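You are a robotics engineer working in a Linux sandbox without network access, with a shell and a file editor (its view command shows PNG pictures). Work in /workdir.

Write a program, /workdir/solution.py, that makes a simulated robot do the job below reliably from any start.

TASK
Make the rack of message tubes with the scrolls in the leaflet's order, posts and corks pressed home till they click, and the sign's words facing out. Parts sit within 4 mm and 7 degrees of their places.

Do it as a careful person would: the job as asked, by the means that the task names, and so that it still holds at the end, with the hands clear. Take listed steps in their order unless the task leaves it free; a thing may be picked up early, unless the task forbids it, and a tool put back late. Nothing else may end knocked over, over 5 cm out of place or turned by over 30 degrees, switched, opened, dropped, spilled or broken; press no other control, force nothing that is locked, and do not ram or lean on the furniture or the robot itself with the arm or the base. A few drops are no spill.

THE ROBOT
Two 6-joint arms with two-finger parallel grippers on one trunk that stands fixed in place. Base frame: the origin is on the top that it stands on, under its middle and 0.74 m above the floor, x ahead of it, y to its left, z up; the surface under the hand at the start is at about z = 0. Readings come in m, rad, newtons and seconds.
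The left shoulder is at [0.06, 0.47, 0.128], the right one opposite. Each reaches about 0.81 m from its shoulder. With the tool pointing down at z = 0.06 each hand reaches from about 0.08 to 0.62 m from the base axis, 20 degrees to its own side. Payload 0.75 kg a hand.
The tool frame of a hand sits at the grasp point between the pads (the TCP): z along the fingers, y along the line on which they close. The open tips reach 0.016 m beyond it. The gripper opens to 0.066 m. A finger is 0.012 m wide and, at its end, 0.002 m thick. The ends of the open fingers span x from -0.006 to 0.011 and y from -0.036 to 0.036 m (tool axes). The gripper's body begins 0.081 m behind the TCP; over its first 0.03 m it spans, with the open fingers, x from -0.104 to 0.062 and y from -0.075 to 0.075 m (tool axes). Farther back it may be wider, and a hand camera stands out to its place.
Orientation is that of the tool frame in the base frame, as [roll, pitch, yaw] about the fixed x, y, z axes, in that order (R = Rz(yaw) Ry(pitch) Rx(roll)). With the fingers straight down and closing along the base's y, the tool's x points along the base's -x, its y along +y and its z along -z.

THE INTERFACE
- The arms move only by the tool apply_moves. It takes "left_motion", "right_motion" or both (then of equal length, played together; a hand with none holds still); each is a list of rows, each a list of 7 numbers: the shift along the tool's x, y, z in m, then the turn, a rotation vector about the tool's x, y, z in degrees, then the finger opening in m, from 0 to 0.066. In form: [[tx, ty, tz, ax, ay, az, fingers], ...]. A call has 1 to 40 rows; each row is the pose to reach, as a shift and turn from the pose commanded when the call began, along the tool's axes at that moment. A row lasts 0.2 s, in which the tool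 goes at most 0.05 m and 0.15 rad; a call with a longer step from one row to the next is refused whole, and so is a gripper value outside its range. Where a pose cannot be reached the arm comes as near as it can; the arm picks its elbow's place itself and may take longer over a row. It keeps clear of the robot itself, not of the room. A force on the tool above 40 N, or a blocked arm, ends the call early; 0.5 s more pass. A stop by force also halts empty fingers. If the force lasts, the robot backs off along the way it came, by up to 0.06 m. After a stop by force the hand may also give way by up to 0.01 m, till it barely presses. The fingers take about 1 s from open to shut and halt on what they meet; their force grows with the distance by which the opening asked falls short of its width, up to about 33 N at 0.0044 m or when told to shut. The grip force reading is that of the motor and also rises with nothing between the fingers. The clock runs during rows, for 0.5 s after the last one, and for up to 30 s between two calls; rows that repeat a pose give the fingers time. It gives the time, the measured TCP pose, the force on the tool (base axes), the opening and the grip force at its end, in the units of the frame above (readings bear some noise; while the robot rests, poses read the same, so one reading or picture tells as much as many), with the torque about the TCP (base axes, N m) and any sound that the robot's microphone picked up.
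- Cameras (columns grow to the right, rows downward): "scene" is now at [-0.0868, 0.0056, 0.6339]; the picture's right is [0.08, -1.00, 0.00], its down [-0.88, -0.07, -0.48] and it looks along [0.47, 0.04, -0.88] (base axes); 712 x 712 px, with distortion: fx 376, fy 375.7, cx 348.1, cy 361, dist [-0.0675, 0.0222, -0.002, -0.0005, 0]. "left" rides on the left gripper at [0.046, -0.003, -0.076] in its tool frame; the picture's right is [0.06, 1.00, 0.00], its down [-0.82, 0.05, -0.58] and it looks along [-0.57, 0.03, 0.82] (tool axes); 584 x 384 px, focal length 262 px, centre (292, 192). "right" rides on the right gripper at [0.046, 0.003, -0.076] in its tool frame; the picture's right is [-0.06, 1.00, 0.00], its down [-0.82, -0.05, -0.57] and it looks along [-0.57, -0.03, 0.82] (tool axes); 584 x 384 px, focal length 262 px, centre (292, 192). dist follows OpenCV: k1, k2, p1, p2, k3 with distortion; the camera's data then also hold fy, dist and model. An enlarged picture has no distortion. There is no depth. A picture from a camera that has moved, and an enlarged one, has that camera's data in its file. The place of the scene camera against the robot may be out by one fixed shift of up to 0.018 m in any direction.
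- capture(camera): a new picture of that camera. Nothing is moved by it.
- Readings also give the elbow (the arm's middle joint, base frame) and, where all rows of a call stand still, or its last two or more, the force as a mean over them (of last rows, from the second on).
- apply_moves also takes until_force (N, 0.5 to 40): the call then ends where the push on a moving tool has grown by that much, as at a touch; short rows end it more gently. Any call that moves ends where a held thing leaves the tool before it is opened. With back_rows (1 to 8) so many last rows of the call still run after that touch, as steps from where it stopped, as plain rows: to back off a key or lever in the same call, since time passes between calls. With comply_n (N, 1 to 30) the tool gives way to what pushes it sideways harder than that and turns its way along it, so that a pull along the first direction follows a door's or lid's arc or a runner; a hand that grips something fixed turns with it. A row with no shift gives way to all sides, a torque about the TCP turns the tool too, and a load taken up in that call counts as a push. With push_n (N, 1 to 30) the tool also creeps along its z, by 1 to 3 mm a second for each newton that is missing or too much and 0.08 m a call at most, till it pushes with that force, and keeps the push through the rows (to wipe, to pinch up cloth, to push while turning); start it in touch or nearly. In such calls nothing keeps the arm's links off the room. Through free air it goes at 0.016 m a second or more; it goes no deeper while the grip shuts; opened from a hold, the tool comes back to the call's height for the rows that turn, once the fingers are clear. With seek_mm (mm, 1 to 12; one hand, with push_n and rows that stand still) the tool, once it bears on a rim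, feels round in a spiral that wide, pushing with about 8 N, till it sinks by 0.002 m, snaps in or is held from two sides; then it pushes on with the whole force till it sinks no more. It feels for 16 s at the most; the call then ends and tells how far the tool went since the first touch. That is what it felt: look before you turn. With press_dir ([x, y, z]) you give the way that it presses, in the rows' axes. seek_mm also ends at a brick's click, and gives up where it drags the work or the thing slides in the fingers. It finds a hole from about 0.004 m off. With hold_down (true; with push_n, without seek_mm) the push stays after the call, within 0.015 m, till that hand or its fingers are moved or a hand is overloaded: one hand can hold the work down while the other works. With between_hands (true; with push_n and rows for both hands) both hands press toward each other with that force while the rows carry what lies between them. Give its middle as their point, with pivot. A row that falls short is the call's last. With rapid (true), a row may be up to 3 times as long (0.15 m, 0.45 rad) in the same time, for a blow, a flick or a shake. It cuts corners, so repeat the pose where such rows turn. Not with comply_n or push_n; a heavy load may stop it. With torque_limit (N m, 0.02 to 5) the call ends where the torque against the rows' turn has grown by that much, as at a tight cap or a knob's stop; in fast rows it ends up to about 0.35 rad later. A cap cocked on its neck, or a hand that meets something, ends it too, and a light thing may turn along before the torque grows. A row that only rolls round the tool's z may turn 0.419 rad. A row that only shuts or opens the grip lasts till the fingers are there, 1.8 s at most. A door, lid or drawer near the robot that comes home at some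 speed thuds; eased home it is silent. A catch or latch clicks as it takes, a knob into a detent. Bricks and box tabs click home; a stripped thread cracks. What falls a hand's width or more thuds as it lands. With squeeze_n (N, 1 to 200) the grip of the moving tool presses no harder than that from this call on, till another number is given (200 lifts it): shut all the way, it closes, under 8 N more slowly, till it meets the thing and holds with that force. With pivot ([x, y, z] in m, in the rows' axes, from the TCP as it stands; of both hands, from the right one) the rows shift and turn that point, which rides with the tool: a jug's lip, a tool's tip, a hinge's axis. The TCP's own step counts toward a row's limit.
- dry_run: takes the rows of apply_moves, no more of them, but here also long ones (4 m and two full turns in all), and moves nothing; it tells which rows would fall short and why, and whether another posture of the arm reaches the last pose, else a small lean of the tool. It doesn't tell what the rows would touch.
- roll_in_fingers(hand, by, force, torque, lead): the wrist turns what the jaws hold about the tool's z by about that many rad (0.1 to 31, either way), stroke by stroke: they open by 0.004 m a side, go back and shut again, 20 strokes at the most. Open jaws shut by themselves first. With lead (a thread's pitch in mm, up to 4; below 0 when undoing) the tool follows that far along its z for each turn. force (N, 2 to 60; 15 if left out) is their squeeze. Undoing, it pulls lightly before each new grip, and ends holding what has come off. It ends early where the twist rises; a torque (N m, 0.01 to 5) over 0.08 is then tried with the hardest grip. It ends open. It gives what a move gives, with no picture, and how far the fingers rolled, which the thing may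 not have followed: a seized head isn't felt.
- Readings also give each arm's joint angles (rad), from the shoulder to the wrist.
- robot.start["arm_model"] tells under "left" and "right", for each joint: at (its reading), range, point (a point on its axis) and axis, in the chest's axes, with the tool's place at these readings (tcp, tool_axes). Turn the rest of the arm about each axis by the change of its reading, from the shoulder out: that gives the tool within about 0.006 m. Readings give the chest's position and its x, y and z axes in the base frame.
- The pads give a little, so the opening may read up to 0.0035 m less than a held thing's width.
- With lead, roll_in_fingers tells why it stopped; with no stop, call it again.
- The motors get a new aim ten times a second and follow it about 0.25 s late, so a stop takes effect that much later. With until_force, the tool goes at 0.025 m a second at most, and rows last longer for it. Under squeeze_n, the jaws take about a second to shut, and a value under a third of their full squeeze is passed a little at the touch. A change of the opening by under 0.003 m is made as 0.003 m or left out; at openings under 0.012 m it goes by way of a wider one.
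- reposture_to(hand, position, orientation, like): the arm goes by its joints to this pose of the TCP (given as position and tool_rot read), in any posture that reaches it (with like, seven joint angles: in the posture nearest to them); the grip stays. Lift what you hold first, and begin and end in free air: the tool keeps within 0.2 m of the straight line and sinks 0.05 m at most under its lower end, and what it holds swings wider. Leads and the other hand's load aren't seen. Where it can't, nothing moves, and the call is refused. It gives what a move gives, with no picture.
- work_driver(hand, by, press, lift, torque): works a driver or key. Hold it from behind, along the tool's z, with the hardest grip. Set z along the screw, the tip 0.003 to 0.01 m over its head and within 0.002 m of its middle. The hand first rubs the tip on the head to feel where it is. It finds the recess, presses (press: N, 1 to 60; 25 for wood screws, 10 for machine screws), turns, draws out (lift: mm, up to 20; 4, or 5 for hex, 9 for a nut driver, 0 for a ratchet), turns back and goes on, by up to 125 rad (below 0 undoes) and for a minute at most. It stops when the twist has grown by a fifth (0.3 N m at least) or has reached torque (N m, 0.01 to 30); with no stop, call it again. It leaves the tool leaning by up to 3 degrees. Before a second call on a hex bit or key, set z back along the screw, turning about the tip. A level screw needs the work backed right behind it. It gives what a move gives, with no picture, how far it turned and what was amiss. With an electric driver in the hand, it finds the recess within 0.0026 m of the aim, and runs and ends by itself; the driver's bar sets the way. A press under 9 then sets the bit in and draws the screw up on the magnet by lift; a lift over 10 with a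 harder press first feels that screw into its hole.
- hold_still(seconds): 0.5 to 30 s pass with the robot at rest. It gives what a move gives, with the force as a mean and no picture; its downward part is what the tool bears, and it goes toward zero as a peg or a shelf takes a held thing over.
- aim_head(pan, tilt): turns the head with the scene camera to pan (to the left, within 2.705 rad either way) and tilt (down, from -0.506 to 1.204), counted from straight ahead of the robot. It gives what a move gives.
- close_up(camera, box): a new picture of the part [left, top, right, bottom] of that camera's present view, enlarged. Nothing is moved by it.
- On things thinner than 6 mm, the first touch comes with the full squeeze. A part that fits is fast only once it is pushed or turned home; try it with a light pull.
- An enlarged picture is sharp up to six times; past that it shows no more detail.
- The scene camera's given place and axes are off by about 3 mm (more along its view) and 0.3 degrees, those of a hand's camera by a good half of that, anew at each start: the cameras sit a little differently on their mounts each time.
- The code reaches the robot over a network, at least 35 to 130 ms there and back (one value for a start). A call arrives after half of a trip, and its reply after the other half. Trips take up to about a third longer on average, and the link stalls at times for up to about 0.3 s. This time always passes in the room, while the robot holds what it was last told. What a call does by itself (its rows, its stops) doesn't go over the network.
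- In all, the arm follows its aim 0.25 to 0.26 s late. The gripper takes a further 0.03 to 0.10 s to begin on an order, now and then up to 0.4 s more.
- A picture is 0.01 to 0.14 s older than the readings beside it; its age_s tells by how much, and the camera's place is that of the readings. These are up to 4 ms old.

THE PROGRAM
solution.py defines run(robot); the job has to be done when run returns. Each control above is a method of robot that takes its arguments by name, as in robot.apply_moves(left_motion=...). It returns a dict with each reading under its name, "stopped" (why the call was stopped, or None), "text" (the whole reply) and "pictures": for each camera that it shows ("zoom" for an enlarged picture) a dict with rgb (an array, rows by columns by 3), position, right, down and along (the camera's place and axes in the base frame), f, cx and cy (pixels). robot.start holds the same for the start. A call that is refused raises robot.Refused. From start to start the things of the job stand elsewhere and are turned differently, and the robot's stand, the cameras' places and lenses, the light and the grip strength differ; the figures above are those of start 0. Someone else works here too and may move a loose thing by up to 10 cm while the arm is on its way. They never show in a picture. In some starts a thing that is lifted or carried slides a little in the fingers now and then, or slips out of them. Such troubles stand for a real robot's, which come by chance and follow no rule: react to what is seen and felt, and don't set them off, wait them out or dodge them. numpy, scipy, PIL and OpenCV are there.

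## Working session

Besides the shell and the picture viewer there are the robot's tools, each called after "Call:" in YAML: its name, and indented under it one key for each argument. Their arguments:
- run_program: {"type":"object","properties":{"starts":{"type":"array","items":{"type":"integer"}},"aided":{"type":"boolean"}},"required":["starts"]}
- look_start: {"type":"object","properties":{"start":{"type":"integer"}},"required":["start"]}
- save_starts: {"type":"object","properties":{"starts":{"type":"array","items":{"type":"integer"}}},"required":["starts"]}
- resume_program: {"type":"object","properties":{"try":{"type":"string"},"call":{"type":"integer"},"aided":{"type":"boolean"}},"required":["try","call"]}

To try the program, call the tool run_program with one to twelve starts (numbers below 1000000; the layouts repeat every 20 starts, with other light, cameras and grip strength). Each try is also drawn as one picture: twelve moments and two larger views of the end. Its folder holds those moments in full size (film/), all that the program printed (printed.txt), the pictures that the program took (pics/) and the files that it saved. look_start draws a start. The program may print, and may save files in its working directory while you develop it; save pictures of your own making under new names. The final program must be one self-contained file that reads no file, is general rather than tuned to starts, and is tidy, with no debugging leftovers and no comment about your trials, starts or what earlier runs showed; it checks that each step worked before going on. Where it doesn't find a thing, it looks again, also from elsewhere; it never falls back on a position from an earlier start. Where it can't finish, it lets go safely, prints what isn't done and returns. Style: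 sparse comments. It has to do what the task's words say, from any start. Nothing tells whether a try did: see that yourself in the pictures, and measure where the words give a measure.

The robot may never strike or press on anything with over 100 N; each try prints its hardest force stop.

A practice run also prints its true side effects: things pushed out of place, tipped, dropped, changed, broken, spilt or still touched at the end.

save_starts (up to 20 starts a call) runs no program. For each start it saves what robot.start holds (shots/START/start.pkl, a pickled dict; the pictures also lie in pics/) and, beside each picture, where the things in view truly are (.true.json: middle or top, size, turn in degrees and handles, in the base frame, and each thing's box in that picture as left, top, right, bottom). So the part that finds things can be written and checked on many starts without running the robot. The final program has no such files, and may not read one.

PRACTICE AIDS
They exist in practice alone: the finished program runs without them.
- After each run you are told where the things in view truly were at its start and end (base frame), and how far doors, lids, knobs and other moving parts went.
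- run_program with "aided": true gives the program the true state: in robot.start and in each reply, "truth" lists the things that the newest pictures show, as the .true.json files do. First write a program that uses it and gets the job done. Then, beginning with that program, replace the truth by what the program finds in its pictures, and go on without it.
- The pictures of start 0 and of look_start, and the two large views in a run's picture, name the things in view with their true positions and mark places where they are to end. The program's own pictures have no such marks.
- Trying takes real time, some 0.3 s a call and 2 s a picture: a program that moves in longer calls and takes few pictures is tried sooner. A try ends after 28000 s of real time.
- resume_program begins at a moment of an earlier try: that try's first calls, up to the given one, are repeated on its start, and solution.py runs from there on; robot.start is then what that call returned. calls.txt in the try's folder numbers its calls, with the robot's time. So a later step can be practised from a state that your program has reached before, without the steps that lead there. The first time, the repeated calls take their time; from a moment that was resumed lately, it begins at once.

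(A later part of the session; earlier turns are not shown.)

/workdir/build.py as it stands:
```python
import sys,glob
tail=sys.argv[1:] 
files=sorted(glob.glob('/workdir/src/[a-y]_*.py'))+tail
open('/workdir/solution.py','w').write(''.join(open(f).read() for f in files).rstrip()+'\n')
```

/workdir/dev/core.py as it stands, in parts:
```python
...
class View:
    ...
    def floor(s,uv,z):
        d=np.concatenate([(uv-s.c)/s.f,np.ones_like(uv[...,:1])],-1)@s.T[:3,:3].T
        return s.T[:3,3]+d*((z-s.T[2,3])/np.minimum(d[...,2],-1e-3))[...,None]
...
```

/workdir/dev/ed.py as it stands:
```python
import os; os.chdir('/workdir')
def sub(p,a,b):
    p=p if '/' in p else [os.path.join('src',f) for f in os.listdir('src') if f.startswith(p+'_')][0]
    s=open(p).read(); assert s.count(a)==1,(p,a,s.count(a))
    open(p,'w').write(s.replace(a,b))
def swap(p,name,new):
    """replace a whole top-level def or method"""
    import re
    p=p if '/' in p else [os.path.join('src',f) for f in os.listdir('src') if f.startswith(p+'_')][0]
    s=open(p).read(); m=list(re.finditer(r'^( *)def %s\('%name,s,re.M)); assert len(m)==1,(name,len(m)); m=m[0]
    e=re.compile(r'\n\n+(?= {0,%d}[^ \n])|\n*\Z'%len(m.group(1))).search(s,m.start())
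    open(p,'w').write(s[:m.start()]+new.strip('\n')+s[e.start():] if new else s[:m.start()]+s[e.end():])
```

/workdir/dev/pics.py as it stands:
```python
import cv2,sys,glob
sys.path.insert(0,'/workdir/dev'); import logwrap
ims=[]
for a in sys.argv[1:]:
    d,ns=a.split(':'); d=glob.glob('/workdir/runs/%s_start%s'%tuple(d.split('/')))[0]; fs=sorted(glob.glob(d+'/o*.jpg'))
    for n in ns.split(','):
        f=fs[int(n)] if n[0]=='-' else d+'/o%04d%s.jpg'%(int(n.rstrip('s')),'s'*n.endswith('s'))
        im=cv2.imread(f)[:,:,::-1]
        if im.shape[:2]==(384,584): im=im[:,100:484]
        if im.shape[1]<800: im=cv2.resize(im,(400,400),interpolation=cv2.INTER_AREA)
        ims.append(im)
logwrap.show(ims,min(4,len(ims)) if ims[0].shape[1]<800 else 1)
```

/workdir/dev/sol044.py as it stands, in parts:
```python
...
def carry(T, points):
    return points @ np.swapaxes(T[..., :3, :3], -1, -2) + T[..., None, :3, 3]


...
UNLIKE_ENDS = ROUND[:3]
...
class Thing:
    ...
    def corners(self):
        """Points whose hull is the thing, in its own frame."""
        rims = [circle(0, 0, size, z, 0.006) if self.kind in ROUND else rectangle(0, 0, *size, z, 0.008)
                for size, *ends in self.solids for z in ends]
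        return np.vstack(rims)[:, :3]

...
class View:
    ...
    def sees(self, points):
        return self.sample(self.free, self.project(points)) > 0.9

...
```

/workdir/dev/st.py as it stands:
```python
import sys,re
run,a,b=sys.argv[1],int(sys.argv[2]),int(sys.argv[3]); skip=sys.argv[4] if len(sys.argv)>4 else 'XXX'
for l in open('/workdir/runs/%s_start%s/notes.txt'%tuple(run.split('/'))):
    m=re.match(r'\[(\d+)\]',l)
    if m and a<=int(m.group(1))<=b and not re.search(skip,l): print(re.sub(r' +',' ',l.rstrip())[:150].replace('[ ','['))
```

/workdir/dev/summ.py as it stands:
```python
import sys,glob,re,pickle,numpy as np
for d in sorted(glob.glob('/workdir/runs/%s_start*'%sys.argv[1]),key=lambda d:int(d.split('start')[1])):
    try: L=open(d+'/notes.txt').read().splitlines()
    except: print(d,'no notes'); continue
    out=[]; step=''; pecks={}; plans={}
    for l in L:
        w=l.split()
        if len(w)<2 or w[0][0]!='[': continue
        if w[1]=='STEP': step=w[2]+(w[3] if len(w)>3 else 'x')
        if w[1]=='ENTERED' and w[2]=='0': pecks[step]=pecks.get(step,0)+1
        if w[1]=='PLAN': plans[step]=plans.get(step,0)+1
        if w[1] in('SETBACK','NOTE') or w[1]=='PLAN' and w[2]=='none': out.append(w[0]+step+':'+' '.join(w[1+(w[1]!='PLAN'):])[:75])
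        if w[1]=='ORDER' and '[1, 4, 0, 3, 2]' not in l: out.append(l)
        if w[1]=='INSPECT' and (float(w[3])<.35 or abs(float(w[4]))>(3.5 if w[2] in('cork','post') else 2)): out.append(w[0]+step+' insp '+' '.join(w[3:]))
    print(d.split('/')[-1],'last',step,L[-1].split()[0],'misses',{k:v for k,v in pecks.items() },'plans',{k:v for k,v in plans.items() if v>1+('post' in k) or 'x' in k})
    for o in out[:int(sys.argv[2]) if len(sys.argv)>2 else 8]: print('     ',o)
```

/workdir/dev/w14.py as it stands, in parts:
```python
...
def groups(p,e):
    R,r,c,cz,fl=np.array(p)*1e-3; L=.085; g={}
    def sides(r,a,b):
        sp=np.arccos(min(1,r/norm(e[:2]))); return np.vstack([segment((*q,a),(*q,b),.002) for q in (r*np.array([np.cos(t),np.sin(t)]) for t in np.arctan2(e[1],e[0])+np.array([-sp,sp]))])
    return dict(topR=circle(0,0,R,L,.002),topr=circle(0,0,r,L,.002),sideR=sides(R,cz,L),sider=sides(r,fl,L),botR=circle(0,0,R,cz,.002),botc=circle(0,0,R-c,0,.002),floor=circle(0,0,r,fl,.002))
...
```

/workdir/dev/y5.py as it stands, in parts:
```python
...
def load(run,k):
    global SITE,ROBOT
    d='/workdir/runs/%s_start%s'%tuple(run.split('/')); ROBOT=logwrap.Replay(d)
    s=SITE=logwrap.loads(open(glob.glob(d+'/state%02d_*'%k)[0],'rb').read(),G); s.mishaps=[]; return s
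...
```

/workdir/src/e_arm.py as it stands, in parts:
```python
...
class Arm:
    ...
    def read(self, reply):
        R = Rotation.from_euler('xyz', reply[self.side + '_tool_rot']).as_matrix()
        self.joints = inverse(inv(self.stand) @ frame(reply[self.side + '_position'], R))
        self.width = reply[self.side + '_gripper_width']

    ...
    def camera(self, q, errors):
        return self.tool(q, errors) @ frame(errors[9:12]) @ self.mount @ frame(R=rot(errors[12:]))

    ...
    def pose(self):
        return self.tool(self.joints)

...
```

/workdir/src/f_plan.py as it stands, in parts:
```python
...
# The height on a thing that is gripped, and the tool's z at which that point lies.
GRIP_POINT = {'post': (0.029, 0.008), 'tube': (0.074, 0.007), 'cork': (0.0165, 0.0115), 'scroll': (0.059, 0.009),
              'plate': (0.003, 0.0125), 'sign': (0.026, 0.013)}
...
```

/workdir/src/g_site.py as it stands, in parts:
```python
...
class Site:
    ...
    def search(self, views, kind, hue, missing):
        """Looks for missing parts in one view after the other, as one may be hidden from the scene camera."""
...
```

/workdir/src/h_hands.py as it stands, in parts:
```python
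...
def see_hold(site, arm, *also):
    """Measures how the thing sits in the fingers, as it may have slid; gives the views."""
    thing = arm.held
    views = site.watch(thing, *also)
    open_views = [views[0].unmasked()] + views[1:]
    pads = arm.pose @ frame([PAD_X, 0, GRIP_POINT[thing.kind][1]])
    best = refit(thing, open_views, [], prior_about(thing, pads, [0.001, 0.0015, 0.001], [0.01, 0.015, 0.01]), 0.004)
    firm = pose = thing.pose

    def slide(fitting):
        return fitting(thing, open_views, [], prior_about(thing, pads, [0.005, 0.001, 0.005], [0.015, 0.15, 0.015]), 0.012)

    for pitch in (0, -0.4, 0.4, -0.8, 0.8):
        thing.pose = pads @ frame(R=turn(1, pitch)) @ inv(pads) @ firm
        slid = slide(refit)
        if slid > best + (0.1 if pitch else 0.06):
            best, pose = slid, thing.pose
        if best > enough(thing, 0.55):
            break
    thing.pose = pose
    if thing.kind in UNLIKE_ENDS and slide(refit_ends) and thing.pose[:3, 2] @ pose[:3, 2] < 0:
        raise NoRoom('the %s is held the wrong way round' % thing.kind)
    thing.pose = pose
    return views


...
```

```bash
cd /workdir; python3 dev/st.py 055/109 262 425 'peck|fit base' | cut -c1-135 | head -90; python3 - <<'E'
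import pickle,numpy as np
log=pickle.load(open('runs/055_start109/log.pkl','rb'))
last=None
for i in range(0,430):
    n,k,r=log[i]
    s=[(np.round(np.array(t['centre'])*1000).astype(int).tolist(),t['tilt'],t['yaw']) for t in r.get('truth') or [] if 'tube' in t['name'] and t['tilt']>3 and abs(t['centre'][0]-0.577)>0.002]
    if s and s!=last: print(i,s); last=s
E
```

```text
[262] ENTER tube left tilt 21
[264] sink 1 [-0.1 0.2 -0.4 -0.5 -2.4 2.1] push 1.6 snap
[264] ENTERED 1
[265] sink 1 [-0. 0.2 5.5 2.5 -0.6 -6.3] push 4.5 snap
[265] LETGO tube [-0. 0.6 0.1]
[267] grip 35 35
[270] fit tube r8 [0.1 0.5 -0.4 0.8 1.3 -0. ] 0.512
[270] INSPECT tube 1 -0.382
[270] STEP 8 tube 0.04
[270] PLAN tube cost 6.95 left from [218.3 313.4 11.9] up -0.0 pitch 120 (array([-81.2, 303.2, 22.7]), 0) cpu 1.3
[274] fit tube r7 [0.7 0.4 0.1 -0. -1.4 -10.8] 0.311 unlocated
[274] fit tube r7 [2.5 0.3 -0. -0. -0.6 -12.3] 0.278 unlocated
[274] ENDS tube up -0.0 0.0148 0.0484
[274] SETBACK the tube is not where it was
[274] RECOVER
[303] fit tube block r5 [-0.4 0. 0.4 0.9 -0.9 0.6] 0.82
[303] fit scroll block r5 [0. 0.1 0.1 0.3 0.1 -0.1] 0.873
[303] fit sign r5 [0.1 -0.2 -0.2 1.4 -0.4 4.8] 0.824
[303] fit tube r5 [-4.8 -2.2 5.1 1.5 7.3 -15.1] 0.404
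[303] fit cork r5 [0.2 0.3 0.2 -0.2 0. -0. ] 0.736
[303] fit cork r5 [-0.1 0.1 0.1 -0.2 -0.8 -0. ] 0.89
[303] fit cork r5 [0.2 0.2 -0.3 0.8 -0.8 0. ] 0.818
[303] fit cork r5 [-0.1 -0.2 0.1 0.3 -0.6 -0. ] 0.837
[303] fit cork r5 [-0.1 0. 0.1 -0.4 -0.9 -0. ] 0.838
[303] fit tube r4 [-0.4 -0.3 0.3 0. -1. 2.8] 0.455
[303] fit tube r4 [-3.6 -0.3 0.2 0. -0.7 -0.7] 0.47
[303] ENDS tube up 0.0 0 0.0151 FLIPPED
[303] SURVEY t[207 241 16]:0.78 c[93 -74 20]:1.32 c[-47 -183 20]:1.32 c[-2 302 20]:1.31 c[-40 256 21]:1.30 c[4 -265 21]:1.27 t[218 315 
[303] PLAN tube cost 7.16 left from [217.7 314.8 13.4] up 0.0 pitch -120 (array([-81.2, 303.2, 22.7]), 0) cpu 1.4
[308] fit tube r7 [-1.4 -0.6 -0.5 0. 1.7 -16.2] 0.409 unlocated
[308] fit tube r7 [0.7 -0.6 -0.4 0. 1.7 -16.1] 0.433 unlocated
[308] ENDS tube up -0.0 0.0151 0.00847 FLIPPED
[311] sink 1 [-0.5 -0.8 -0.6 -4.6 1.5 -2. ] push -1.5 snap
[312] grip 0 24.8
[317] fit tube r4 [0.1 -0.9 -0.7 -8.6 5. -3.7] 0.355
[317] fit tube r12 [0.1 -0.4 -2.9 -19.7 11.6 3. ] 0.393
[317] fit tube r12 [2.5 4.2 8.9 236.3 -141. -4.3] 0.295
[317] fit tube r12 [2.9 4. -8.6 -243.1 147.4 -9.8] 0.283
[317] fit tube r12 [5.6 9.5 6.1 224.6 -134. -1.2] 0.198
[317] fit tube r12 [4.3 9.1 -4.5 -126.2 73.8 0.3] 0.258
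[317] fit tube r12 [0.1 -0.4 -2.9 -19.7 11.6 3. ] 0.393
[317] fit tube r12 [1. 1.4 -2.1 -26.4 15.5 0.7] 0.455
[317] ENDS tube up 0.0 0.00847 0.0532 FLIPPED
[317] SETBACK the tube is held the wrong way round
[318] PLAN tube cost 2.92 left from [-59.2 341.8 142.1] up 0.0 pitch 58 goal cpu 1.1
[322] fit tube r4 [0.6 2.4 -0. 21.6 -3.9 0.1] 0.468 unlocated
[322] fit tube r12 [0. 0. -0. -1. 1.7 0. ] 0.468 unlocated
[322] fit tube r12 [0. 0. -0. -1. 1.7 0. ] 0.468 unlocated
[322] fit tube r12 [0. 0.2 -0.1 20.8 -9.7 0. ] 0.527 unlocated
[322] ENDS tube up -1.0 0.0532 0.00516 FLIPPED
[322] SETBACK the tube is held the wrong way round
[322] RECOVER
[360] fit tube block r5 [0.2 -0. -0.2 -1.3 -1.7 -0.9] 0.794
[360] fit scroll block r5 [0.1 -0.1 -0.2 1.8 -1.1 2.4] 0.813
[360] fit sign r5 [0.1 0. -0.2 0.1 1.6 -4.1] 0.757
[360] fit tube r5 [3.4 1.6 -3.5 -0.9 -6.6 3.4] 0.384
[360] fit cork r5 [-0.3 -0.3 -0.1 -0.7 -0.5 -0. ] 0.817
[360] fit cork r5 [0.1 0.1 0. -0. -0.9 0. ] 0.778
[360] fit cork r5 [-0. -0.1 0.2 0.8 -0.8 0. ] 0.802
[360] fit cork r5 [0.4 0.2 -0.4 0.9 -0.4 0. ] 0.826
[360] fit cork r5 [0.2 -0. -0.2 -0.5 -0.7 -0. ] 0.785
[360] SURVEY t[211 243 12]:0.78 c[93 -74 20]:1.32 c[-47 -183 20]:1.32 c[-2 302 20]:1.31 c[-40 256 20]:1.30 c[4 -265 20]:1.27
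[360] PLAN tube cost 6.05 left from [-143.1 431.8 274.6] up -0.5 pitch -120 (array([-81.2, 303.2, 22.7]), 0) cpu 1.6
[365] fit tube r4 [-0.4 -1.9 -1.1 -7.7 4.6 -2.2] 0.353
[365] fit tube r12 [0. -0.4 -2.3 -23.8 14.1 -0.5] 0.402
[365] fit tube r12 [2.9 4.8 8.2 254.3 -149.5 0.7] 0.282
[365] fit tube r12 [2.7 3.7 -9.3 -244.1 147.5 -6.4] 0.285
[365] fit tube r12 [6. 10. 6.3 240.2 -150.9 -8.5] 0.193
[365] fit tube r12 [3.4 7.8 -5. -123.4 74.8 -1.6] 0.259
[365] fit tube r12 [0. -0.4 -2.3 -23.8 14.1 -0.5] 0.402
[365] fit tube r12 [0.8 1.4 -1.3 -29.1 17.2 -0.7] 0.462
[365] ENDS tube up 0.0 0.00516 0.0546 FLIPPED
[365] SETBACK the tube is held the wrong way round
[366] PLAN tube cost 3.23 left from [-59.6 340.9 142.2] up 0.0 pitch 58 goal cpu 1.2
[370] fit tube r4 [1.2 2.1 0.2 14.7 -3.7 0.2] 0.451 unlocated
[370] fit tube r12 [-0.1 0.2 -0. 9.1 1.5 0.1] 0.458 unlocated
[370] fit tube r12 [-0.1 0.2 -0. 9.1 1.5 0.1] 0.458 unlocated
[370] fit tube r12 [0.2 0.2 -0.4 19.9 -14.4 0.2] 0.528 unlocated
[370] ENDS tube up -1.0 0.0546 0.016 FLIPPED
[370] SETBACK the tube is held the wrong way round
[370] RECOVER
[408] fit tube block r5 [-0.1 -0. 0.1 0.4 0.2 0.3] 0.871
[408] fit scroll block r5 [-0.3 0.1 0.3 -1.3 2.6 -2. ] 0.855
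[408] fit sign r5 [0. 0.1 0.1 0.8 -0.1 3.1] 0.728
[408] fit tube r5 [-0.1 -0.2 0.1 0.8 6. -2.4] 0.379
[408] fit cork r5 [-0. 0.2 0.2 -0.7 -0.2 -0. ] 0.775
[408] fit cork r5 [-0.1 0. 0.2 -0.4 -0.7 -0. ] 0.791
[408] fit cork r5 [0.1 0.1 0. 0.2 -0.3 -0. ] 0.743
[408] fit cork r5 [-0.2 -0. 0.2 0.5 -0.6 -0. ] 0.829
[408] fit cork r5 [0.1 -0.1 -0.1 -0.5 -1. -0. ] 0.785
0 [([583, 329, 12], 90, 90.0)]
316 [([307, 356, 45], 90, 148.0)]
321 [([389, 63, 129], 178, -138.0)]
327 [([220, 448, 274], 118, -37.0)]
332 [([265, 203, 179], 121, -39.0)]
335 [([426, 230, 173], 127, -36.0)]
338 [([368, 74, 169], 148, -114.0)]
341 [([389, 222, 170], 123, 44.0)]
344 [([386, 142, 178], 113, 68.0)]
348 [([220, 448, 274], 118, -36.0)]
354 [([220, 449, 274], 118, -36.0)]
357 [([219, 449, 274], 118, -36.0)]
364 [([306, 356, 45], 90, 149.0)]
369 [([388, 61, 130], 178, -148.0)]
375 [([220, 447, 274], 118, -37.0)]
380 [([225, 196, 183], 117, -53.0)]
383 [([384, 225, 178], 122, -49.0)]
386 [([335, 64, 170], 143, -127.0)]
389 [([345, 211, 175], 117, 28.0)]
392 [([343, 125, 185], 107, 50.0)]
396 [([219, 449, 274], 118, -36.0)]
399 [([218, 449, 274], 118, -36.0)]
405 [([217, 449, 274], 118, -36.0)]
412 [([305, 355, 45], 90, 149.0)]
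417 [([388, 62, 130], 178, -118.0)]
427 [([389, 60, 129], 178, -118.0)]
```

```bash
cd /workdir; cat dev/logwrap.py | head -70; python3 - <<'E'
import pickle,numpy as np,sys,cv2
sys.path.insert(0,'dev'); import logwrap
log=pickle.load(open('runs/055_start109/log.pkl','rb'))
print({k:(type(v),getattr(v,'shape',None)) for k,v in log[316][2]['pictures']['left'].items()})
E
python3 dev/pics.py 055/109:308,317,317s,322,322s,365,365s,370s
```

```text
import pickle,glob,cv2,numpy as np
class Rec:
    def __init__(s,robot):
        s.r=robot; s.start=robot.start; s.Refused=robot.Refused; s.log=[('start',{},s.strip(robot.start))]; s.truth=robot.start.get('truth')
    def strip(s,r):
        return {a:(b if a!='pictures' else {c:{x:y for x,y in p.items() if x!='rgb'} for c,p in b.items()}) for a,b in r.items() if a!='truth' or r['pictures']}
    def __getattr__(s,n):
        def f(**k):
            r=getattr(s.r,n)(**k); s.log.append((n,k,s.strip(r))); s.truth=r.get('truth'); return r
        return f
    def save(s): pickle.dump(s.log,open('log.pkl','wb'))
class Done(Exception): pass
class Replay:
    class Refused(Exception): pass
    def __init__(s,d,stop=None):
        s.d=d; s.log=pickle.load(open(d+'/log.pkl','rb')); s.i=0; s.stop=stop; s.num=dict(zip([i for i,l in enumerate(s.log) if l[2]['pictures']],sorted({int(f.split('/')[-1].split('_')[0]) for f in glob.glob(d+'/pics/*.png')}))); s.start=s.get(0); s.truth=s.start.get('truth')
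    def get(s,i):
        r=dict(s.log[i][2]); r['pictures']={c:dict(p,rgb=cv2.imread('%s/pics/%03d_%s.png'%(s.d,s.num[i],c))[:,:,::-1].copy()) for c,p in r['pictures'].items()}
        return r
    def __getattr__(s,n):
        def f(**k):
            s.i+=1
            if s.i>=len(s.log) or s.i==s.stop or s.log[s.i][0]!=n: raise Done((s.i,n))
            r=s.get(s.i); s.truth=r.get('truth',s.truth); return r
        return f
    def save(s): pass
def draw(v,P,col=(255,0,0),img=None,k=1):
    img=cv2.resize(v.rgb,None,fx=k,fy=k,interpolation=cv2.INTER_CUBIC) if img is None else img
    for u in (v.project(P[:,:3])+.5)*k-.5:
        if abs(u).max()<5000: cv2.circle(img,tuple((u*8).astype(int)),6,col,-1,cv2.LINE_AA,3)
    return img
def show(ims,cols,name='/workdir/v/a.png'):
    h=max(i.shape[0] for i in ims);w=max(i.shape[1] for i in ims)
    W=np.zeros((h*((len(ims)+cols-1)//cols),w*cols,3),'u1')
    for k,i in enumerate(ims): W[k//cols*h:k//cols*h+i.shape[0],k%cols*w:k%cols*w+i.shape[1]]=i
    cv2.imwrite(name,W[:,:,::-1])
import io
def dumps(obj,G):
    class P(pickle.Pickler):
        def persistent_id(s,o):
            if isinstance(o,type) and G.get(o.__name__) is o and o.__name__ in ('Site','Thing','Arm','View','Space','Link'): return o.__name__
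        def reducer_override(s,o):
            if type(o).__name__ in ('Site','Thing','Arm','View','Space','Link'): return _new,(type(o),),o.__dict__
            return NotImplemented
    f=io.BytesIO(); P(f).dump(obj); return f.getvalue()
def _new(c): return c.__new__(c)
def loads(b,G):
    class U(pickle.Unpickler):
        def persistent_load(s,n): return G[n]
    return U(io.BytesIO(b)).load()
{'position': (<class 'numpy.ndarray'>, (3,)), 'right': (<class 'numpy.ndarray'>, (3,)), 'down': (<class 'numpy.ndarray'>, (3,)), 'along': (<class 'numpy.ndarray'>, (3,)), 'f': (<class 'float'>, None), 'cx': (<class 'float'>, None), 'cy': (<class 'float'>, None), 'age_s': (<class 'float'>, None)}
```

View /workdir/v/a.png

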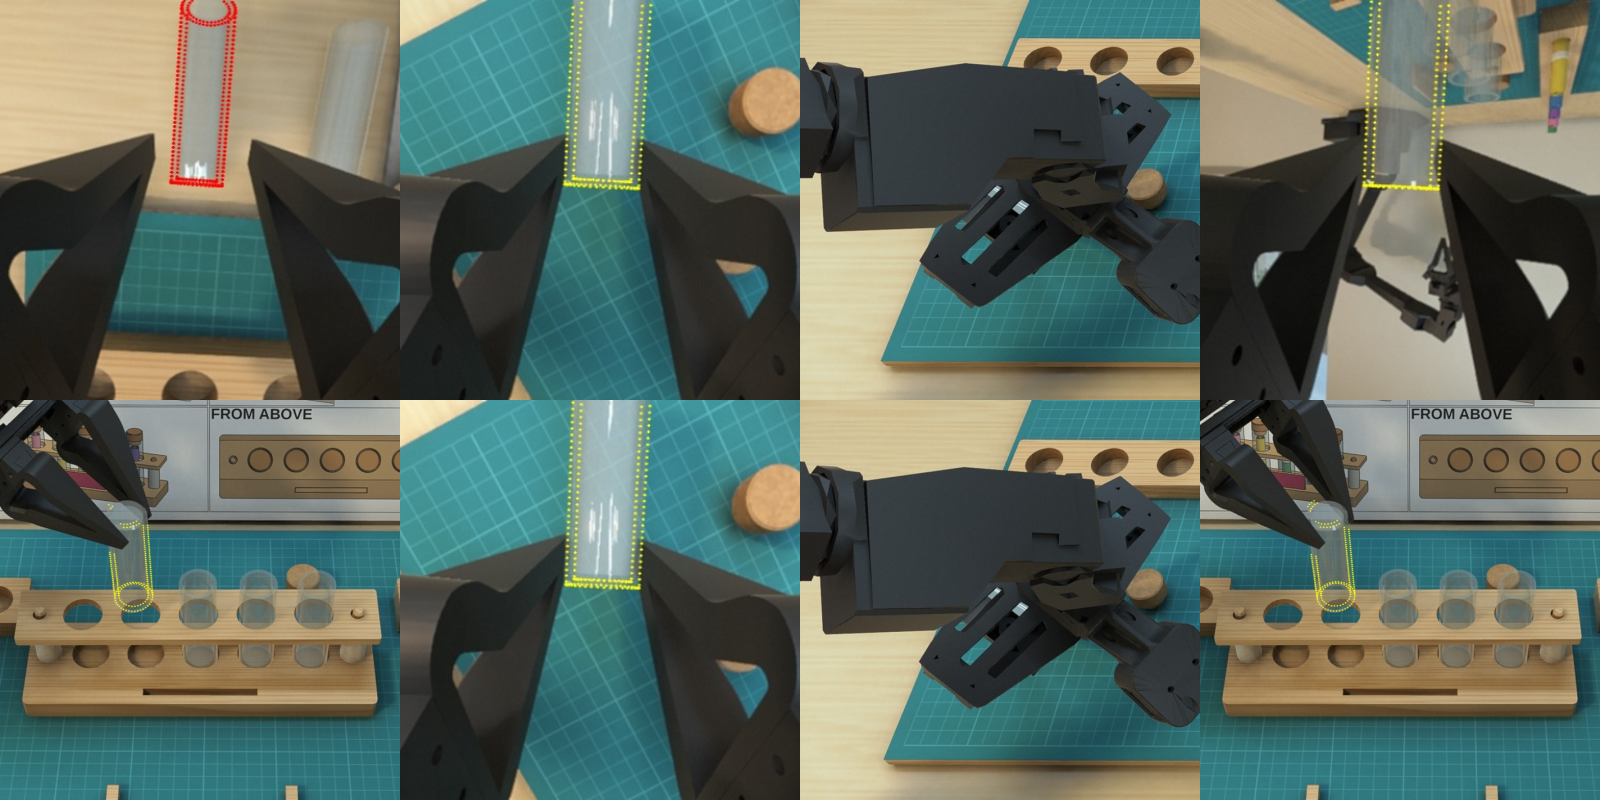

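```bash
cd /workdir; python3 - <<'E'
exec(open('/workdir/dev/ed.py').read())
sub('h',"""    if thing.kind in UNLIKE_ENDS and slide(refit_ends) and thing.pose[:3, 2] @ pose[:3, 2] < 0:
""","""    # A tube's ends look alike to the hand's camera.
    telling = thing.kind != 'tube' or views[-1].sees(carry(pose, thing.corners())).mean() > 0.25
    if thing.kind in UNLIKE_ENDS and telling and slide(refit_ends) and thing.pose[:3, 2] @ pose[:3, 2] < 0:
""")
E
grep -l "wrong way round" runs/0[2-5]*/notes.txt | while read f; do echo $f $(grep "wrong way" $f | awk '{print $1 $4}' | head -4); done; python3 dev/st.py 055/108 0 999 'XXX' | awk '/STEP 16/,/STEP 17/' | grep -v 'fit base\|ENDS\|peck' | cut -c1-100 | head -48; ls runs/055_start109/state08*
```

```text
runs/043_start85/notes.txt [269]tube
runs/044_start65/notes.txt [320]tube
runs/055_start109/notes.txt [317]tube [322]tube [365]tube [370]tube
[488] STEP 16 cork 0.04
[488] PLAN cork cost 0.915 left from [138.6 231.1 20. ] up 1.0 pitch 12 goal cpu 0.3
[492] fit cork r7 [-0.7 0.6 0.1 0. -0.9 -0. ] 0.929
[492] fit cork r7 [3.1 -0.8 0.2 0. 0.5 0. ] 0.271
[496] sink 2 [-0.4 0.5 -2.2 5.9 3.5 -1.8] push -1.3 snap
[497] grip 0 24.1
[502] fit cork r4 [-0.1 -0.4 -0.4 -2.3 -2.3 -0. ] 0.619
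[502] fit cork r12 [0.7 -1.4 -1.4 53.6 28.9 0.1] 0.582
[502] fit cork r12 [0.7 -1.4 -1.4 53.6 28.9 0.1] 0.582
[502] fit cork r12 [2.4 -3.9 0.2 -103.3 -58.2 -0.1] 0.298
[502] fit tube r4 [0.8 -0. -0.2 -1.6 2.6 0. ] 0.718
[502] ENTER cork left tilt 12
[507] sink 2 [1.4 -1.4 5.2 -12. -8.3 0.9] push 3.2
[511] sink 3 [0.9 -0.3 5.1 -11.2 -5.6 2.6] push 5.8
[513] sink 1 [0.3 -1.7 5.6 -13.1 -2.2 2.1] push 4.4
[513] ENTERED 0
[517] fit cork r4 [0.2 -0.2 0.8 -4.9 -2.2 0. ] 0.588
[517] fit cork r12 [0.5 -0.7 -0.8 -21.7 -11.6 0.1] 0.612
[517] fit cork r12 [0.5 -0.7 -0.8 -21.7 -11.6 0.1] 0.612
[517] fit cork r12 [2.5 -4. 0.9 68.4 39.2 -0.2] 0.424
[517] fit tube r4 [0.7 0.1 -0. 0.6 2.8 -0. ] 0.728
[517] ENTER cork left tilt 12
[521] sink 1 [2.4 0.1 6.3 -11.7 -6.1 0.6] push 5.7
[524] sink 2 [-1.5 -2. 6. -17. -3.3 -0.6] push 4.3
[526] sink 1 [0.6 -1.8 5.4 -12.4 -0.8 -1.1] push 4.3
[526] ENTERED 0
[530] fit cork r4 [0.1 -0.3 0.5 -4.2 -2.9 0. ] 0.518
[530] fit cork r12 [0.2 -0.3 -0.3 -65.2 -38.8 0.2] 0.636
[530] fit cork r12 [-0. 0. 0.1 -2.2 -2.1 0.1] 0.634
[530] fit cork r12 [2.3 -3.7 0.7 48.7 27.7 -0.1] 0.398
[530] fit tube r4 [0.9 0.1 -0.6 -2.1 3.4 0. ] 0.695
[530] ENTER cork left tilt 11
[535] sink 2 [1. -1.5 5.7 -13.2 -7. -3.8] push 3.5
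[537] sink 1 [0.6 -2.9 5.4 -10.7 -3.3 -5.5] push 3.2
[540] sink 2 [2. 0.2 5.5 -11.6 -6.1 1.2] push 3.3
[540] ENTERED 0
[544] fit cork r4 [0.2 -0.2 0.3 -1.6 -0.5 0. ] 0.576
[544] fit cork r12 [0.2 -0.3 -0.1 -68.6 -40.6 0.2] 0.635
[544] fit cork r12 [0.2 -0.3 -0.1 -68.6 -40.6 0.2] 0.635
[544] fit cork r12 [1.5 -2.3 2.9 -32.1 -19.8 0.1] 0.462
[544] fit tube r4 [0.6 0.2 -0. -1.4 -0.3 0. ] 0.721
[544] ENTER cork left tilt 7
[549] sink 2 [0.4 -1.3 5.5 -11.1 -2.1 -2.2] push 3.5
[551] sink 1 [1.6 -3.6 5.8 -12.5 -7.1 6.2] push 4.3
[555] sink 3 [0.7 -1.7 5. -15.7 -4.6 1.3] push 6.3
[555] ENTERED 0
[559] fit cork r4 [0.2 0. 0.2 -1.3 -0.1 0. ] 0.575
[559] fit cork r12 [0.2 -0.5 -0.2 -88.7 -51.6 0.7] 0.651
runs/055_start109/state08_270.pkl
```

```bash
cd /workdir; python3 - <<'E'
import glob,re,numpy as np,collections
rows=[]
for d in sorted(glob.glob('runs/0*')):
    if d[5:8] not in ('037','038','043','044','049','054','055'): continue
    L=open(d+'/notes.txt').read().split('\n'); step=0
    for i,l in enumerate(L):
        m=re.search(r'STEP (\d+)',l)
        if m: step=int(m.group(1))
        m=re.search(r'PLAN (\w+) .* (left|right) .* up (\S+) pitch (\S+) (\S+)',l)
        if m: pl=m.groups()
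        if re.search(r'grip 0 2[345]',l) and 15<=step<=19 and pl[4]=='goal' and pl[2]=='1.0':
            z=float(re.search(r'sink \d+ \[(.*?)\]',L[i-1]).group(1).split()[2])
            m=re.search(r'fit cork r4 \[(.*)\] (\S+)',L[i+1]); m2=re.search(r'fit cork r12 \[(.*)\] (\S+)',L[i+2])
            if not m: continue
            miss=0
            for l2 in L[i:]:
                if 'ENTERED 1' in l2 or 'STEP' in l2: break
                miss+=bool(re.search(r'\] +sink',l2))
            rows.append((pl[1][0]+pl[3],z,miss-1,float(m.group(2)),float(m2.group(2))-float(m.group(2)),float(l.split()[-1])))
by=collections.defaultdict(list)
for r in rows: by[r[0],int(np.floor(r[1]))].append(r[2:])
for k in sorted(by):
    a=np.array(by[k]); print(k,len(a),'missed pecks',a[:,0].astype(int).clip(0)[a[:,0]>0].tolist(),'slid',(a[:,2]>.06).sum(),'w %.1f'%a[:,3].mean())
E
```

```text
('l0', 0) 1 missed pecks [] slid 0 w 24.0
('l12', -3) 3 missed pecks [14] slid 0 w 23.9
('l12', -2) 22 missed pecks [17, 3, 32] slid 5 w 24.0
('l12', -1) 48 missed pecks [1] slid 0 w 24.0
('l12', 0) 36 missed pecks [3, 1] slid 0 w 24.0
('l22', -1) 3 missed pecks [] slid 0 w 24.0
('l22', 0) 1 missed pecks [] slid 0 w 24.0
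('l32', -3) 2 missed pecks [] slid 0 w 23.8
('l32', -2) 5 missed pecks [7] slid 1 w 24.0
('l32', -1) 12 missed pecks [] slid 3 w 24.0
('l32', 0) 7 missed pecks [] slid 1 w 24.0
('l42', -1) 1 missed pecks [] slid 0 w 23.9
('r0', -1) 3 missed pecks [] slid 0 w 23.9
('r12', -3) 1 missed pecks [] slid 0 w 24.0
('r12', -2) 5 missed pecks [] slid 1 w 24.0
('r12', -1) 37 missed pecks [2, 3, 5, 2] slid 0 w 23.9
('r12', 0) 18 missed pecks [2, 1] slid 1 w 23.9
('r22', -4) 3 missed pecks [1] slid 1 w 24.0
('r22', -3) 1 missed pecks [] slid 0 w 23.8
('r22', -2) 4 missed pecks [] slid 0 w 23.9
('r22', -1) 18 missed pecks [1, 1, 1] slid 1 w 24.0
('r22', 0) 14 missed pecks [6, 5] slid 1 w 23.9
('r32', -1) 6 missed pecks [] slid 0 w 23.9
('r32', 0) 1 missed pecks [3] slid 0 w 23.8
('r42', -1) 2 missed pecks [] slid 0 w 23.8
('r42', 0) 1 missed pecks [2] slid 1 w 23.7
```

```bash
cd /workdir; python3 - <<'E'
exec(open('/workdir/dev/ed.py').read())
sub('f',"'cork': (0.0165, 0.0115)","'cork': (0.0165, 0.0125)")
E
ls /workdir/runs/055_start109/state08* > dev/resume.txt; python3 build.py dev/devtail.py; python3 dev/st.py 055/109 0 270 'fit|peck|sink|grip|ENTER|LETGO|INSPECT' | cut -c1-200 | head -32
```

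```text
[9] ORDER [1, 4, 0, 3, 2] [37.8 -37.5 103.8 36.7 -0.6 44.2 -51.5 2.9 -4.7 -41.7]
[9] STEP 0
[40] ENDS tube up 1.0 0.1 0.144
[40] ENDS tube up 1.0 0.1 0.133
[40] ENDS tube up -0.0 0 0.0148
[40] ENDS tube up 1.0 0.1 0.125
[40] ENDS tube up 0.1 0 0.0363
[40] ENDS post up -0.0 0 0.0947
[40] ENDS post up -0.0 0 0.113
[40] ENDS cork up 1.0 0.1 0.645
[40] ENDS cork up 1.0 0.1 0.618
[40] ENDS cork up 1.0 0.1 0.6
[40] ENDS cork up 1.0 0.1 0.669
[40] ENDS cork up 1.0 0.1 0.632
[40] SURVEY t[142 184 53]:0.86 t[-45 414 42]:0.84 t[219 315 12]:0.83 t[33 189 53]:0.94 t[215 245 8]:0.78 p[-107 301 19]:1.25 p[-198 239 9]:1.21 c[93
[40] STEP 1 post 0.11
[40] PLAN post cost 4.98 left from [-198.2 238.9 9. ] up -0.0 pitch -45 (array([0., 370., 10.]), 1) cpu 1.2
[45] ENDS post up -0.0 0.113 0.0902
[45] SETBACK the post is not where it was
[45] RECOVER
[84] ENDS post up -0.0 0 0.0951
[84] SURVEY t[141 183 54]:0.86 t[-45 414 42]:0.84 t[218 313 12]:0.83 t[33 189 53]:0.94 t[212 244 10]:0.78 p[-108 300 19]:1.25 c[93 -74 20]:1.32 c[-
[84] PLAN post cost 5.21 left from [-274. 233.4 8.9] up -0.0 pitch 52 (array([-50., 180., 10.]), 1) cpu 1.0
[89] ENDS post up -0.0 0.0951 0.191
[98] ENDS post up 1.0 0.191 0.12
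[103] PLAN post cost 0.685 left from [-50.3 180.5 35. ] up 1.0 pitch 0 goal cpu 0.2
[116] ENDS post up 1.0 0.12 0.119
[121] bear 4 [-0.5 1. -8.8 4.8 5.9 0. ] F [-7.0, 7.6, 5.5]
[122] bear 9 [-0.4 0.6 -10.3 3.1 1.2 -1.8] F [5.9, -4.9, 12.6] snap
[126] STEP 2 post -0.11
[126] PLAN post cost 8.33 left from [-107.5 300.3 19.3] up -0.0 pitch -90 (array([-25., 180., 19.]), 0) cpu 1.3
[130] ENDS post up -0.0 0.0947 0.216
```

Call:
resume_program:
  try: "055_start109"
  call: 270
  aided: true

```text
start 109: the program ran to its end; ended at 409 s after 0 calls; force stops 0; side effects: none; picture: runs/056_start109/film.png
truly, at the start (base frame, m): rack top plate middle [0.27, 0.015, 0.021], turned -90.0 degrees; message tube middle [0.577, 0.259, 0.012], turned -95.0 degrees; pink message scroll middle [0.437, -0.292, 0.046], turned -90.0 degrees; message tube middle [0.32, 0.429, 0.043], turned -52.0 degrees; yellow message scroll middle [0.437, -0.151, 0.046], turned -90.0 degrees; message tube middle [0.583, 0.329, 0.012], turned 90.0 degrees; green message scroll middle [0.437, -0.339, 0.046], turned -90.0 degrees; message tube middle [0.508, 0.199, 0.053], turned 150.0 degrees; blue message scroll middle [0.437, -0.198, 0.046], turned -90.0 degrees; message tube middle [0.398, 0.204, 0.053], turned 42.0 degrees; purple message scroll middle [0.437, -0.245, 0.046], turned -90.0 degrees; rack sign middle [0.27, -0.225, 0.025], turned -90.0 degrees; rack post middle [0.167, 0.254, 0.009], turned 170.0 degrees; rack post middle [0.257, 0.316, 0.019], turned 58.0 degrees; cork stopper middle [0.363, 0.317, 0.021], turned 38.0 degrees; cork stopper middle [0.325, 0.271, 0.021], turned 105.0 degrees
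truly, at the end (base frame, m): rack top plate middle [0.388, 0.019, 0.069], turned -90.0 degrees; message tube middle [0.577, 0.259, 0.012], turned -95.0 degrees; pink message scroll middle [0.437, -0.292, 0.046], turned -90.0 degrees; message tube middle [0.388, 0.019, 0.063], turned -102.0 degrees; yellow message scroll middle [0.437, -0.151, 0.046], turned -90.0 degrees; message tube middle [0.583, 0.329, 0.012], turned 90.0 degrees; green message scroll middle [0.437, -0.339, 0.046], turned -90.0 degrees; message tube middle [0.387, -0.022, 0.063], turned 120.0 degrees; blue message scroll middle [0.437, -0.198, 0.046], turned -90.0 degrees; message tube middle [0.387, -0.061, 0.063], turned 22.0 degrees; purple message scroll middle [0.437, -0.245, 0.046], turned -90.0 degrees; rack sign middle [0.27, -0.225, 0.025], turned -90.0 degrees; rack post middle [0.387, 0.128, 0.051], turned -101.0 degrees; rack post middle [0.388, -0.092, 0.051], turned 139.0 degrees; cork stopper middle [0.363, 0.317, 0.021], turned 38.0 degrees; cork stopper middle [0.325, 0.271, 0.021], turned 105.0 degrees
CRASH KeyError('t')
```

```bash
cd /workdir; python3 dev/summ.py 056;  python3 dev/st.py 056/109 0 200 'fit|peck|sink|grip|ENTER|LETGO|INSPECT' | cut -c1-200 | head -32
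```

```text
[0] Traceback (most recent call last):Traceback (most recent call last):
  File "/workdir/dev/summ.py", line 15, in <module>
    print(d.split('/')[-1],'last',step,L[-1].split()[0],'misses',{k:v for k,v in pecks.items() },'plans',{k:v for k,v in plans.items() if v>1+('post' in k) or 'x' in k})
                                       ~~~~~~~~~~~~~^^^
IndexError: list index out of range
```

```bash
cd /workdir && ls && ls dev && cat build.py && cat dev/devtail.py && wc -l src/*.py && ls runs | tail -20
```

```text
build.py
dev
mont.py
pics
runs
shots
solution.py
src
src_bak_019
src_bak_021
src_bak_024
src_bak_027
src_bak_048
src_old
start0
tab.py
v
__pycache__
c1.py
c2.py
c3.py
c4.py
cache.py
col.py
core.py
corkcases.pkl
devtail.py
drawtail.py
ed.py
fin.py
hand.py
handposes.pkl
idle.py
io_.py
kin.py
lib.py
logwrap.py
looks.pkl
looptail.py
looptail2.py
looptail3.py
mosaics.pkl
mouth.pkl
msg.py
pics.py
pk.py
pushtail.py
rd.py
resume.old
resume.txt
rt.py
rt2.py
see.py
sg.py
sg2.py
signtail.py
site1.pkl
slide.py
sol024.py
sol027.py
sol035.py
sol037.py
sol041.py
sol042.py
sol043.py
sol044.py
sol_keep.py
st.py
summ.py
t1.py
t10.py
t11.py
t12.py
t2.py
t3.py
t4.py
t5.py
t5b.py
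t6.py
t7.py
t8.py
t9.py
tr.py
trunk.py
u1.py
u10.py
u11.py
u2.py
u3.py
u4.py
u5.py
u6.py
u7.py
u8.py
u9.py
w1.py
w10.py
w11.py
w12.py
w13.py
w14.py
w15.py
w2.py
w3.py
w4.py
w5.py
w6.py
w7.py
w8.py
w9.py
x1.py
x2.py
x3.py
x4.py
x5.py
x6.py
y1.py
y2.py
y3.py
y4.py
y5.py
y6.py
z1.py
z2.py
z3.py
z4.py
import sys,glob
tail=sys.argv[1:] 
files=sorted(glob.glob('/workdir/src/[a-y]_*.py'))+tail
open('/workdir/solution.py','w').write(''.join(open(f).read() for f in files).rstrip()+'\n')


import sys,os,time,pickle,traceback,functools; sys.path.insert(0,'/workdir/dev')
import logwrap
np.set_printoptions(precision=1,suppress=True,linewidth=200)
QUIET=[]; IMG={}; ROBOT=None; LOG=[]; SITE=None
def calls(): return len(ROBOT.log)-1 if isinstance(ROBOT,logwrap.Rec) else ROBOT.i
def note(*a):
    t='[%d] '%calls()+' '.join('%.3g'%x if isinstance(x,(float,np.floating)) else str(x) for x in a)
    if isinstance(ROBOT,logwrap.Rec): open('notes.txt','a').write(t+'\n')
    else: LOG.append(t)
def picture(view,things,col=(255,0,0)):
    img=IMG.get(id(view.rgb),(0,None))[1]
    for t in things: img=logwrap.draw(view,placed(t.pose,visible_edges(view,t,SITE.things if SITE and t.bearer not in SITE.arms else [])[0]),col,img=img)
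    if len(IMG)>6: IMG.pop(next(iter(IMG)))
    IMG[id(view.rgb)]=view.rgb,img; d='' if isinstance(ROBOT,logwrap.Rec) else '/workdir/v/'
    cv2.imwrite(d+'o%04d%s.jpg'%(calls(),'s'*(view.rgb.shape[1]!=584)),(view.rgb if img is None else img)[:,:,::-1],[1,92])
def wrap(robot):
    global ROBOT
    ROBOT=robot if isinstance(robot,logwrap.Replay) else logwrap.Rec(robot); return ROBOT
def hook(owner,name):
    def deco(f):
        old=owner[name] if isinstance(owner,dict) else getattr(owner,name)
        new=lambda *a,**k: f(old,*a,**k)
        if isinstance(owner,dict): owner[name]=new
        else: setattr(owner,name,new)
    return deco
G=globals()
@hook(G,'refit')
def _(old,thing,views,others,prior,reach):
    c=frame([0,0,thing.length/2]); b=thing.pose@c; r=old(thing,views,others,prior,reach)
    note('  fit',thing.kind,'r%d'%(reach*1e3),offset(thing.pose@c,b)*1e3,r,'' if getattr(views[0],'located',1) else 'unlocated')
    for v in views:
        if reach<.01 and not QUIET: picture(v,[thing],(255,255,0) if thing.bearer in SITE.arms else (255,0,0))
    return r
@hook(Arm,'peck')
def _(old,s,goal,*a):
    old(s,goal,*a); note('  peck',-s.error(goal,s.held.seat[:3,3] if s.held else np.zeros(3))*1e3,'push %.1f'%s.push)
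@hook(G,'enter')
def _(old,arm,*a,**k):
    note('ENTER',arm.held.kind,arm.side,'tilt',tilt(arm.pose)); r=old(arm,*a,**k); note('ENTERED',int(r)); return r
@hook(G,'let_go')
def _(old,site,arm,b,pose):
    note('LETGO',arm.held.kind,(arm.held.at()-pose[:3,3])*1e3); old(site,arm,b,pose)
@hook(Arm,'sink')
def _(old,s,goal,about,*a):
    n=calls(); r=old(s,goal,about,*a); note('  sink',calls()-n,-s.error(goal,about)*1e3,'push %.1f'%s.push,s.robot.heard); return r
@hook(Arm,'bear')
def _(old,s,f,about,*a):
    old(s,f,about,*a); note('   bear',f,-s.error(a[0],about)*1e3,'F',ROBOT.log[-1][2][s.side+'_ft_force'] if isinstance(ROBOT,logwrap.Rec) else '',s.robot.heard)
@hook(Arm,'grip')
def _(old,s,*a,**k):
    old(s,*a,**k); note('  grip',a[0]*1e3,s.width*1e3)
def tilt(T): return round(np.arccos(-T[2,2])/DEG)
@hook(G,'plan')
def _(old,site,things,goal,*a,**k):
    t=time.process_time(); r=old(site,things,goal,*a,**k)
    if r[1]: note('PLAN',r[1].kind,'cost',r[0],r[2].side,'from',r[1].middle*1e3,'up %.1f'%r[1].pose[2,2],'pitch',round(np.arctan2(-r[3][0,2],-r[3][2,2])/DEG),'goal' if r[4] is goal else (r[4][:3,3]*1e3,round(r[4][2,2])),'cpu %.1f'%(time.process_time()-t))
    else: note('PLAN none',things[0].kind)
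    return r
@hook(Site,'survey')
def _(old,s,*a):
    QUIET.append(1)
    try: r=old(s,*a)
    finally: QUIET.pop()
    note('SURVEY',' '.join('%s%s:%.2f'%(t.kind[0],(t.middle*1e3).round().astype(int),t.score) for t in s.things if t.kind in ROUND and not t.bearer and hasattr(t,'score'))); picture(s.scene,s.things); return r
@hook(Site,'in_order')
def _(old,s,h):
    r=old(s,h); note('ORDER',[[tuple(x) for x in h].index(x) for x in r],np.array(r).ravel()*100); return r
@hook(G,'withdraw')
def _(old,s):
    note('RECOVER'); return old(s)
@hook(G,'inspect')
def _(old,s,part,y):
    r=old(s,part,y); note('INSPECT',part.kind,int(r[0]),r[1]*1e3); return r
@hook(G,'refit_ends')
def _(old,t,*a):
    z=t.pose[:3,2].copy(); s=t.surety; r=old(t,*a)
    if t.surety!=s: note('ENDS',t.kind,'up %.1f'%t.pose[2,2],s,t.surety,'FLIPPED'*int(z@t.pose[:3,2]<0))
    return r
@hook(Site,'__init__')
def _(old,s,*a):
    global SITE; SITE=s; old(s,*a)
@hook(Setback,'__init__')
def _(old,s,*a):
    old(s,*a); note('SETBACK',*a)
def dump(site,k):
    L=site.robot; keep=L.robot,L.start,getattr(site,'scene',None); L.robot=L.start=site.scene=None
    try: open('state%02d_%d.pkl'%(k,calls()),'wb').write(logwrap.dumps(site,G))
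    finally:
        L.robot,L.start,site.scene=keep
STEP=[0]
@hook(G,'persist')
def _(old,site,action,*a):
    if isinstance(ROBOT,logwrap.Rec): dump(site,STEP[0]); ROBOT.save()
    note('STEP',STEP[0],*a[:2]); STEP[0]+=1
    return old(site,action,*a)
@hook(G,'run')
def _(old,robot):
    global SITE
    robot=wrap(robot)
    try:
        if os.path.exists('/workdir/dev/resume.txt') and robot.start['t']>1:
            f=[l for l in open('/workdir/dev/resume.txt').read().split() if abs(pickle.load(open(os.path.dirname(l)+'/log.pkl','rb'))[int(l[:-4].split('_')[-1])][2]['t']-robot.start['t'])<.2][0]
            site=SITE=logwrap.loads(open(f,'rb').read(),G); site.robot.robot=robot; STEP[0]=int(os.path.basename(f)[5:7])
            for step in list(steps(site))[STEP[0]:]: persist(site,*step)
            retire(site)
        else: old(robot)
    except Trouble as e: print('not done',e)
    except logwrap.Done: raise
    except Exception as e: note(traceback.format_exc()); print('CRASH',repr(e)[:200])
    finally: robot.save()
   120 src/a_geometry.py
   169 src/b_things.py
   220 src/c_view.py
   333 src/d_find.py
   279 src/e_arm.py
   178 src/f_plan.py
   232 src/g_site.py
   206 src/h_hands.py
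   389 src/i_job.py
  2126 total
051_start91
052_start91
053_start95
054_start100
054_start101
054_start102
054_start103
054_start104
054_start105
054_start106
054_start107
055_start108
055_start109
055_start110
055_start111
055_start112
055_start113
055_start114
055_start115
056_start109
```

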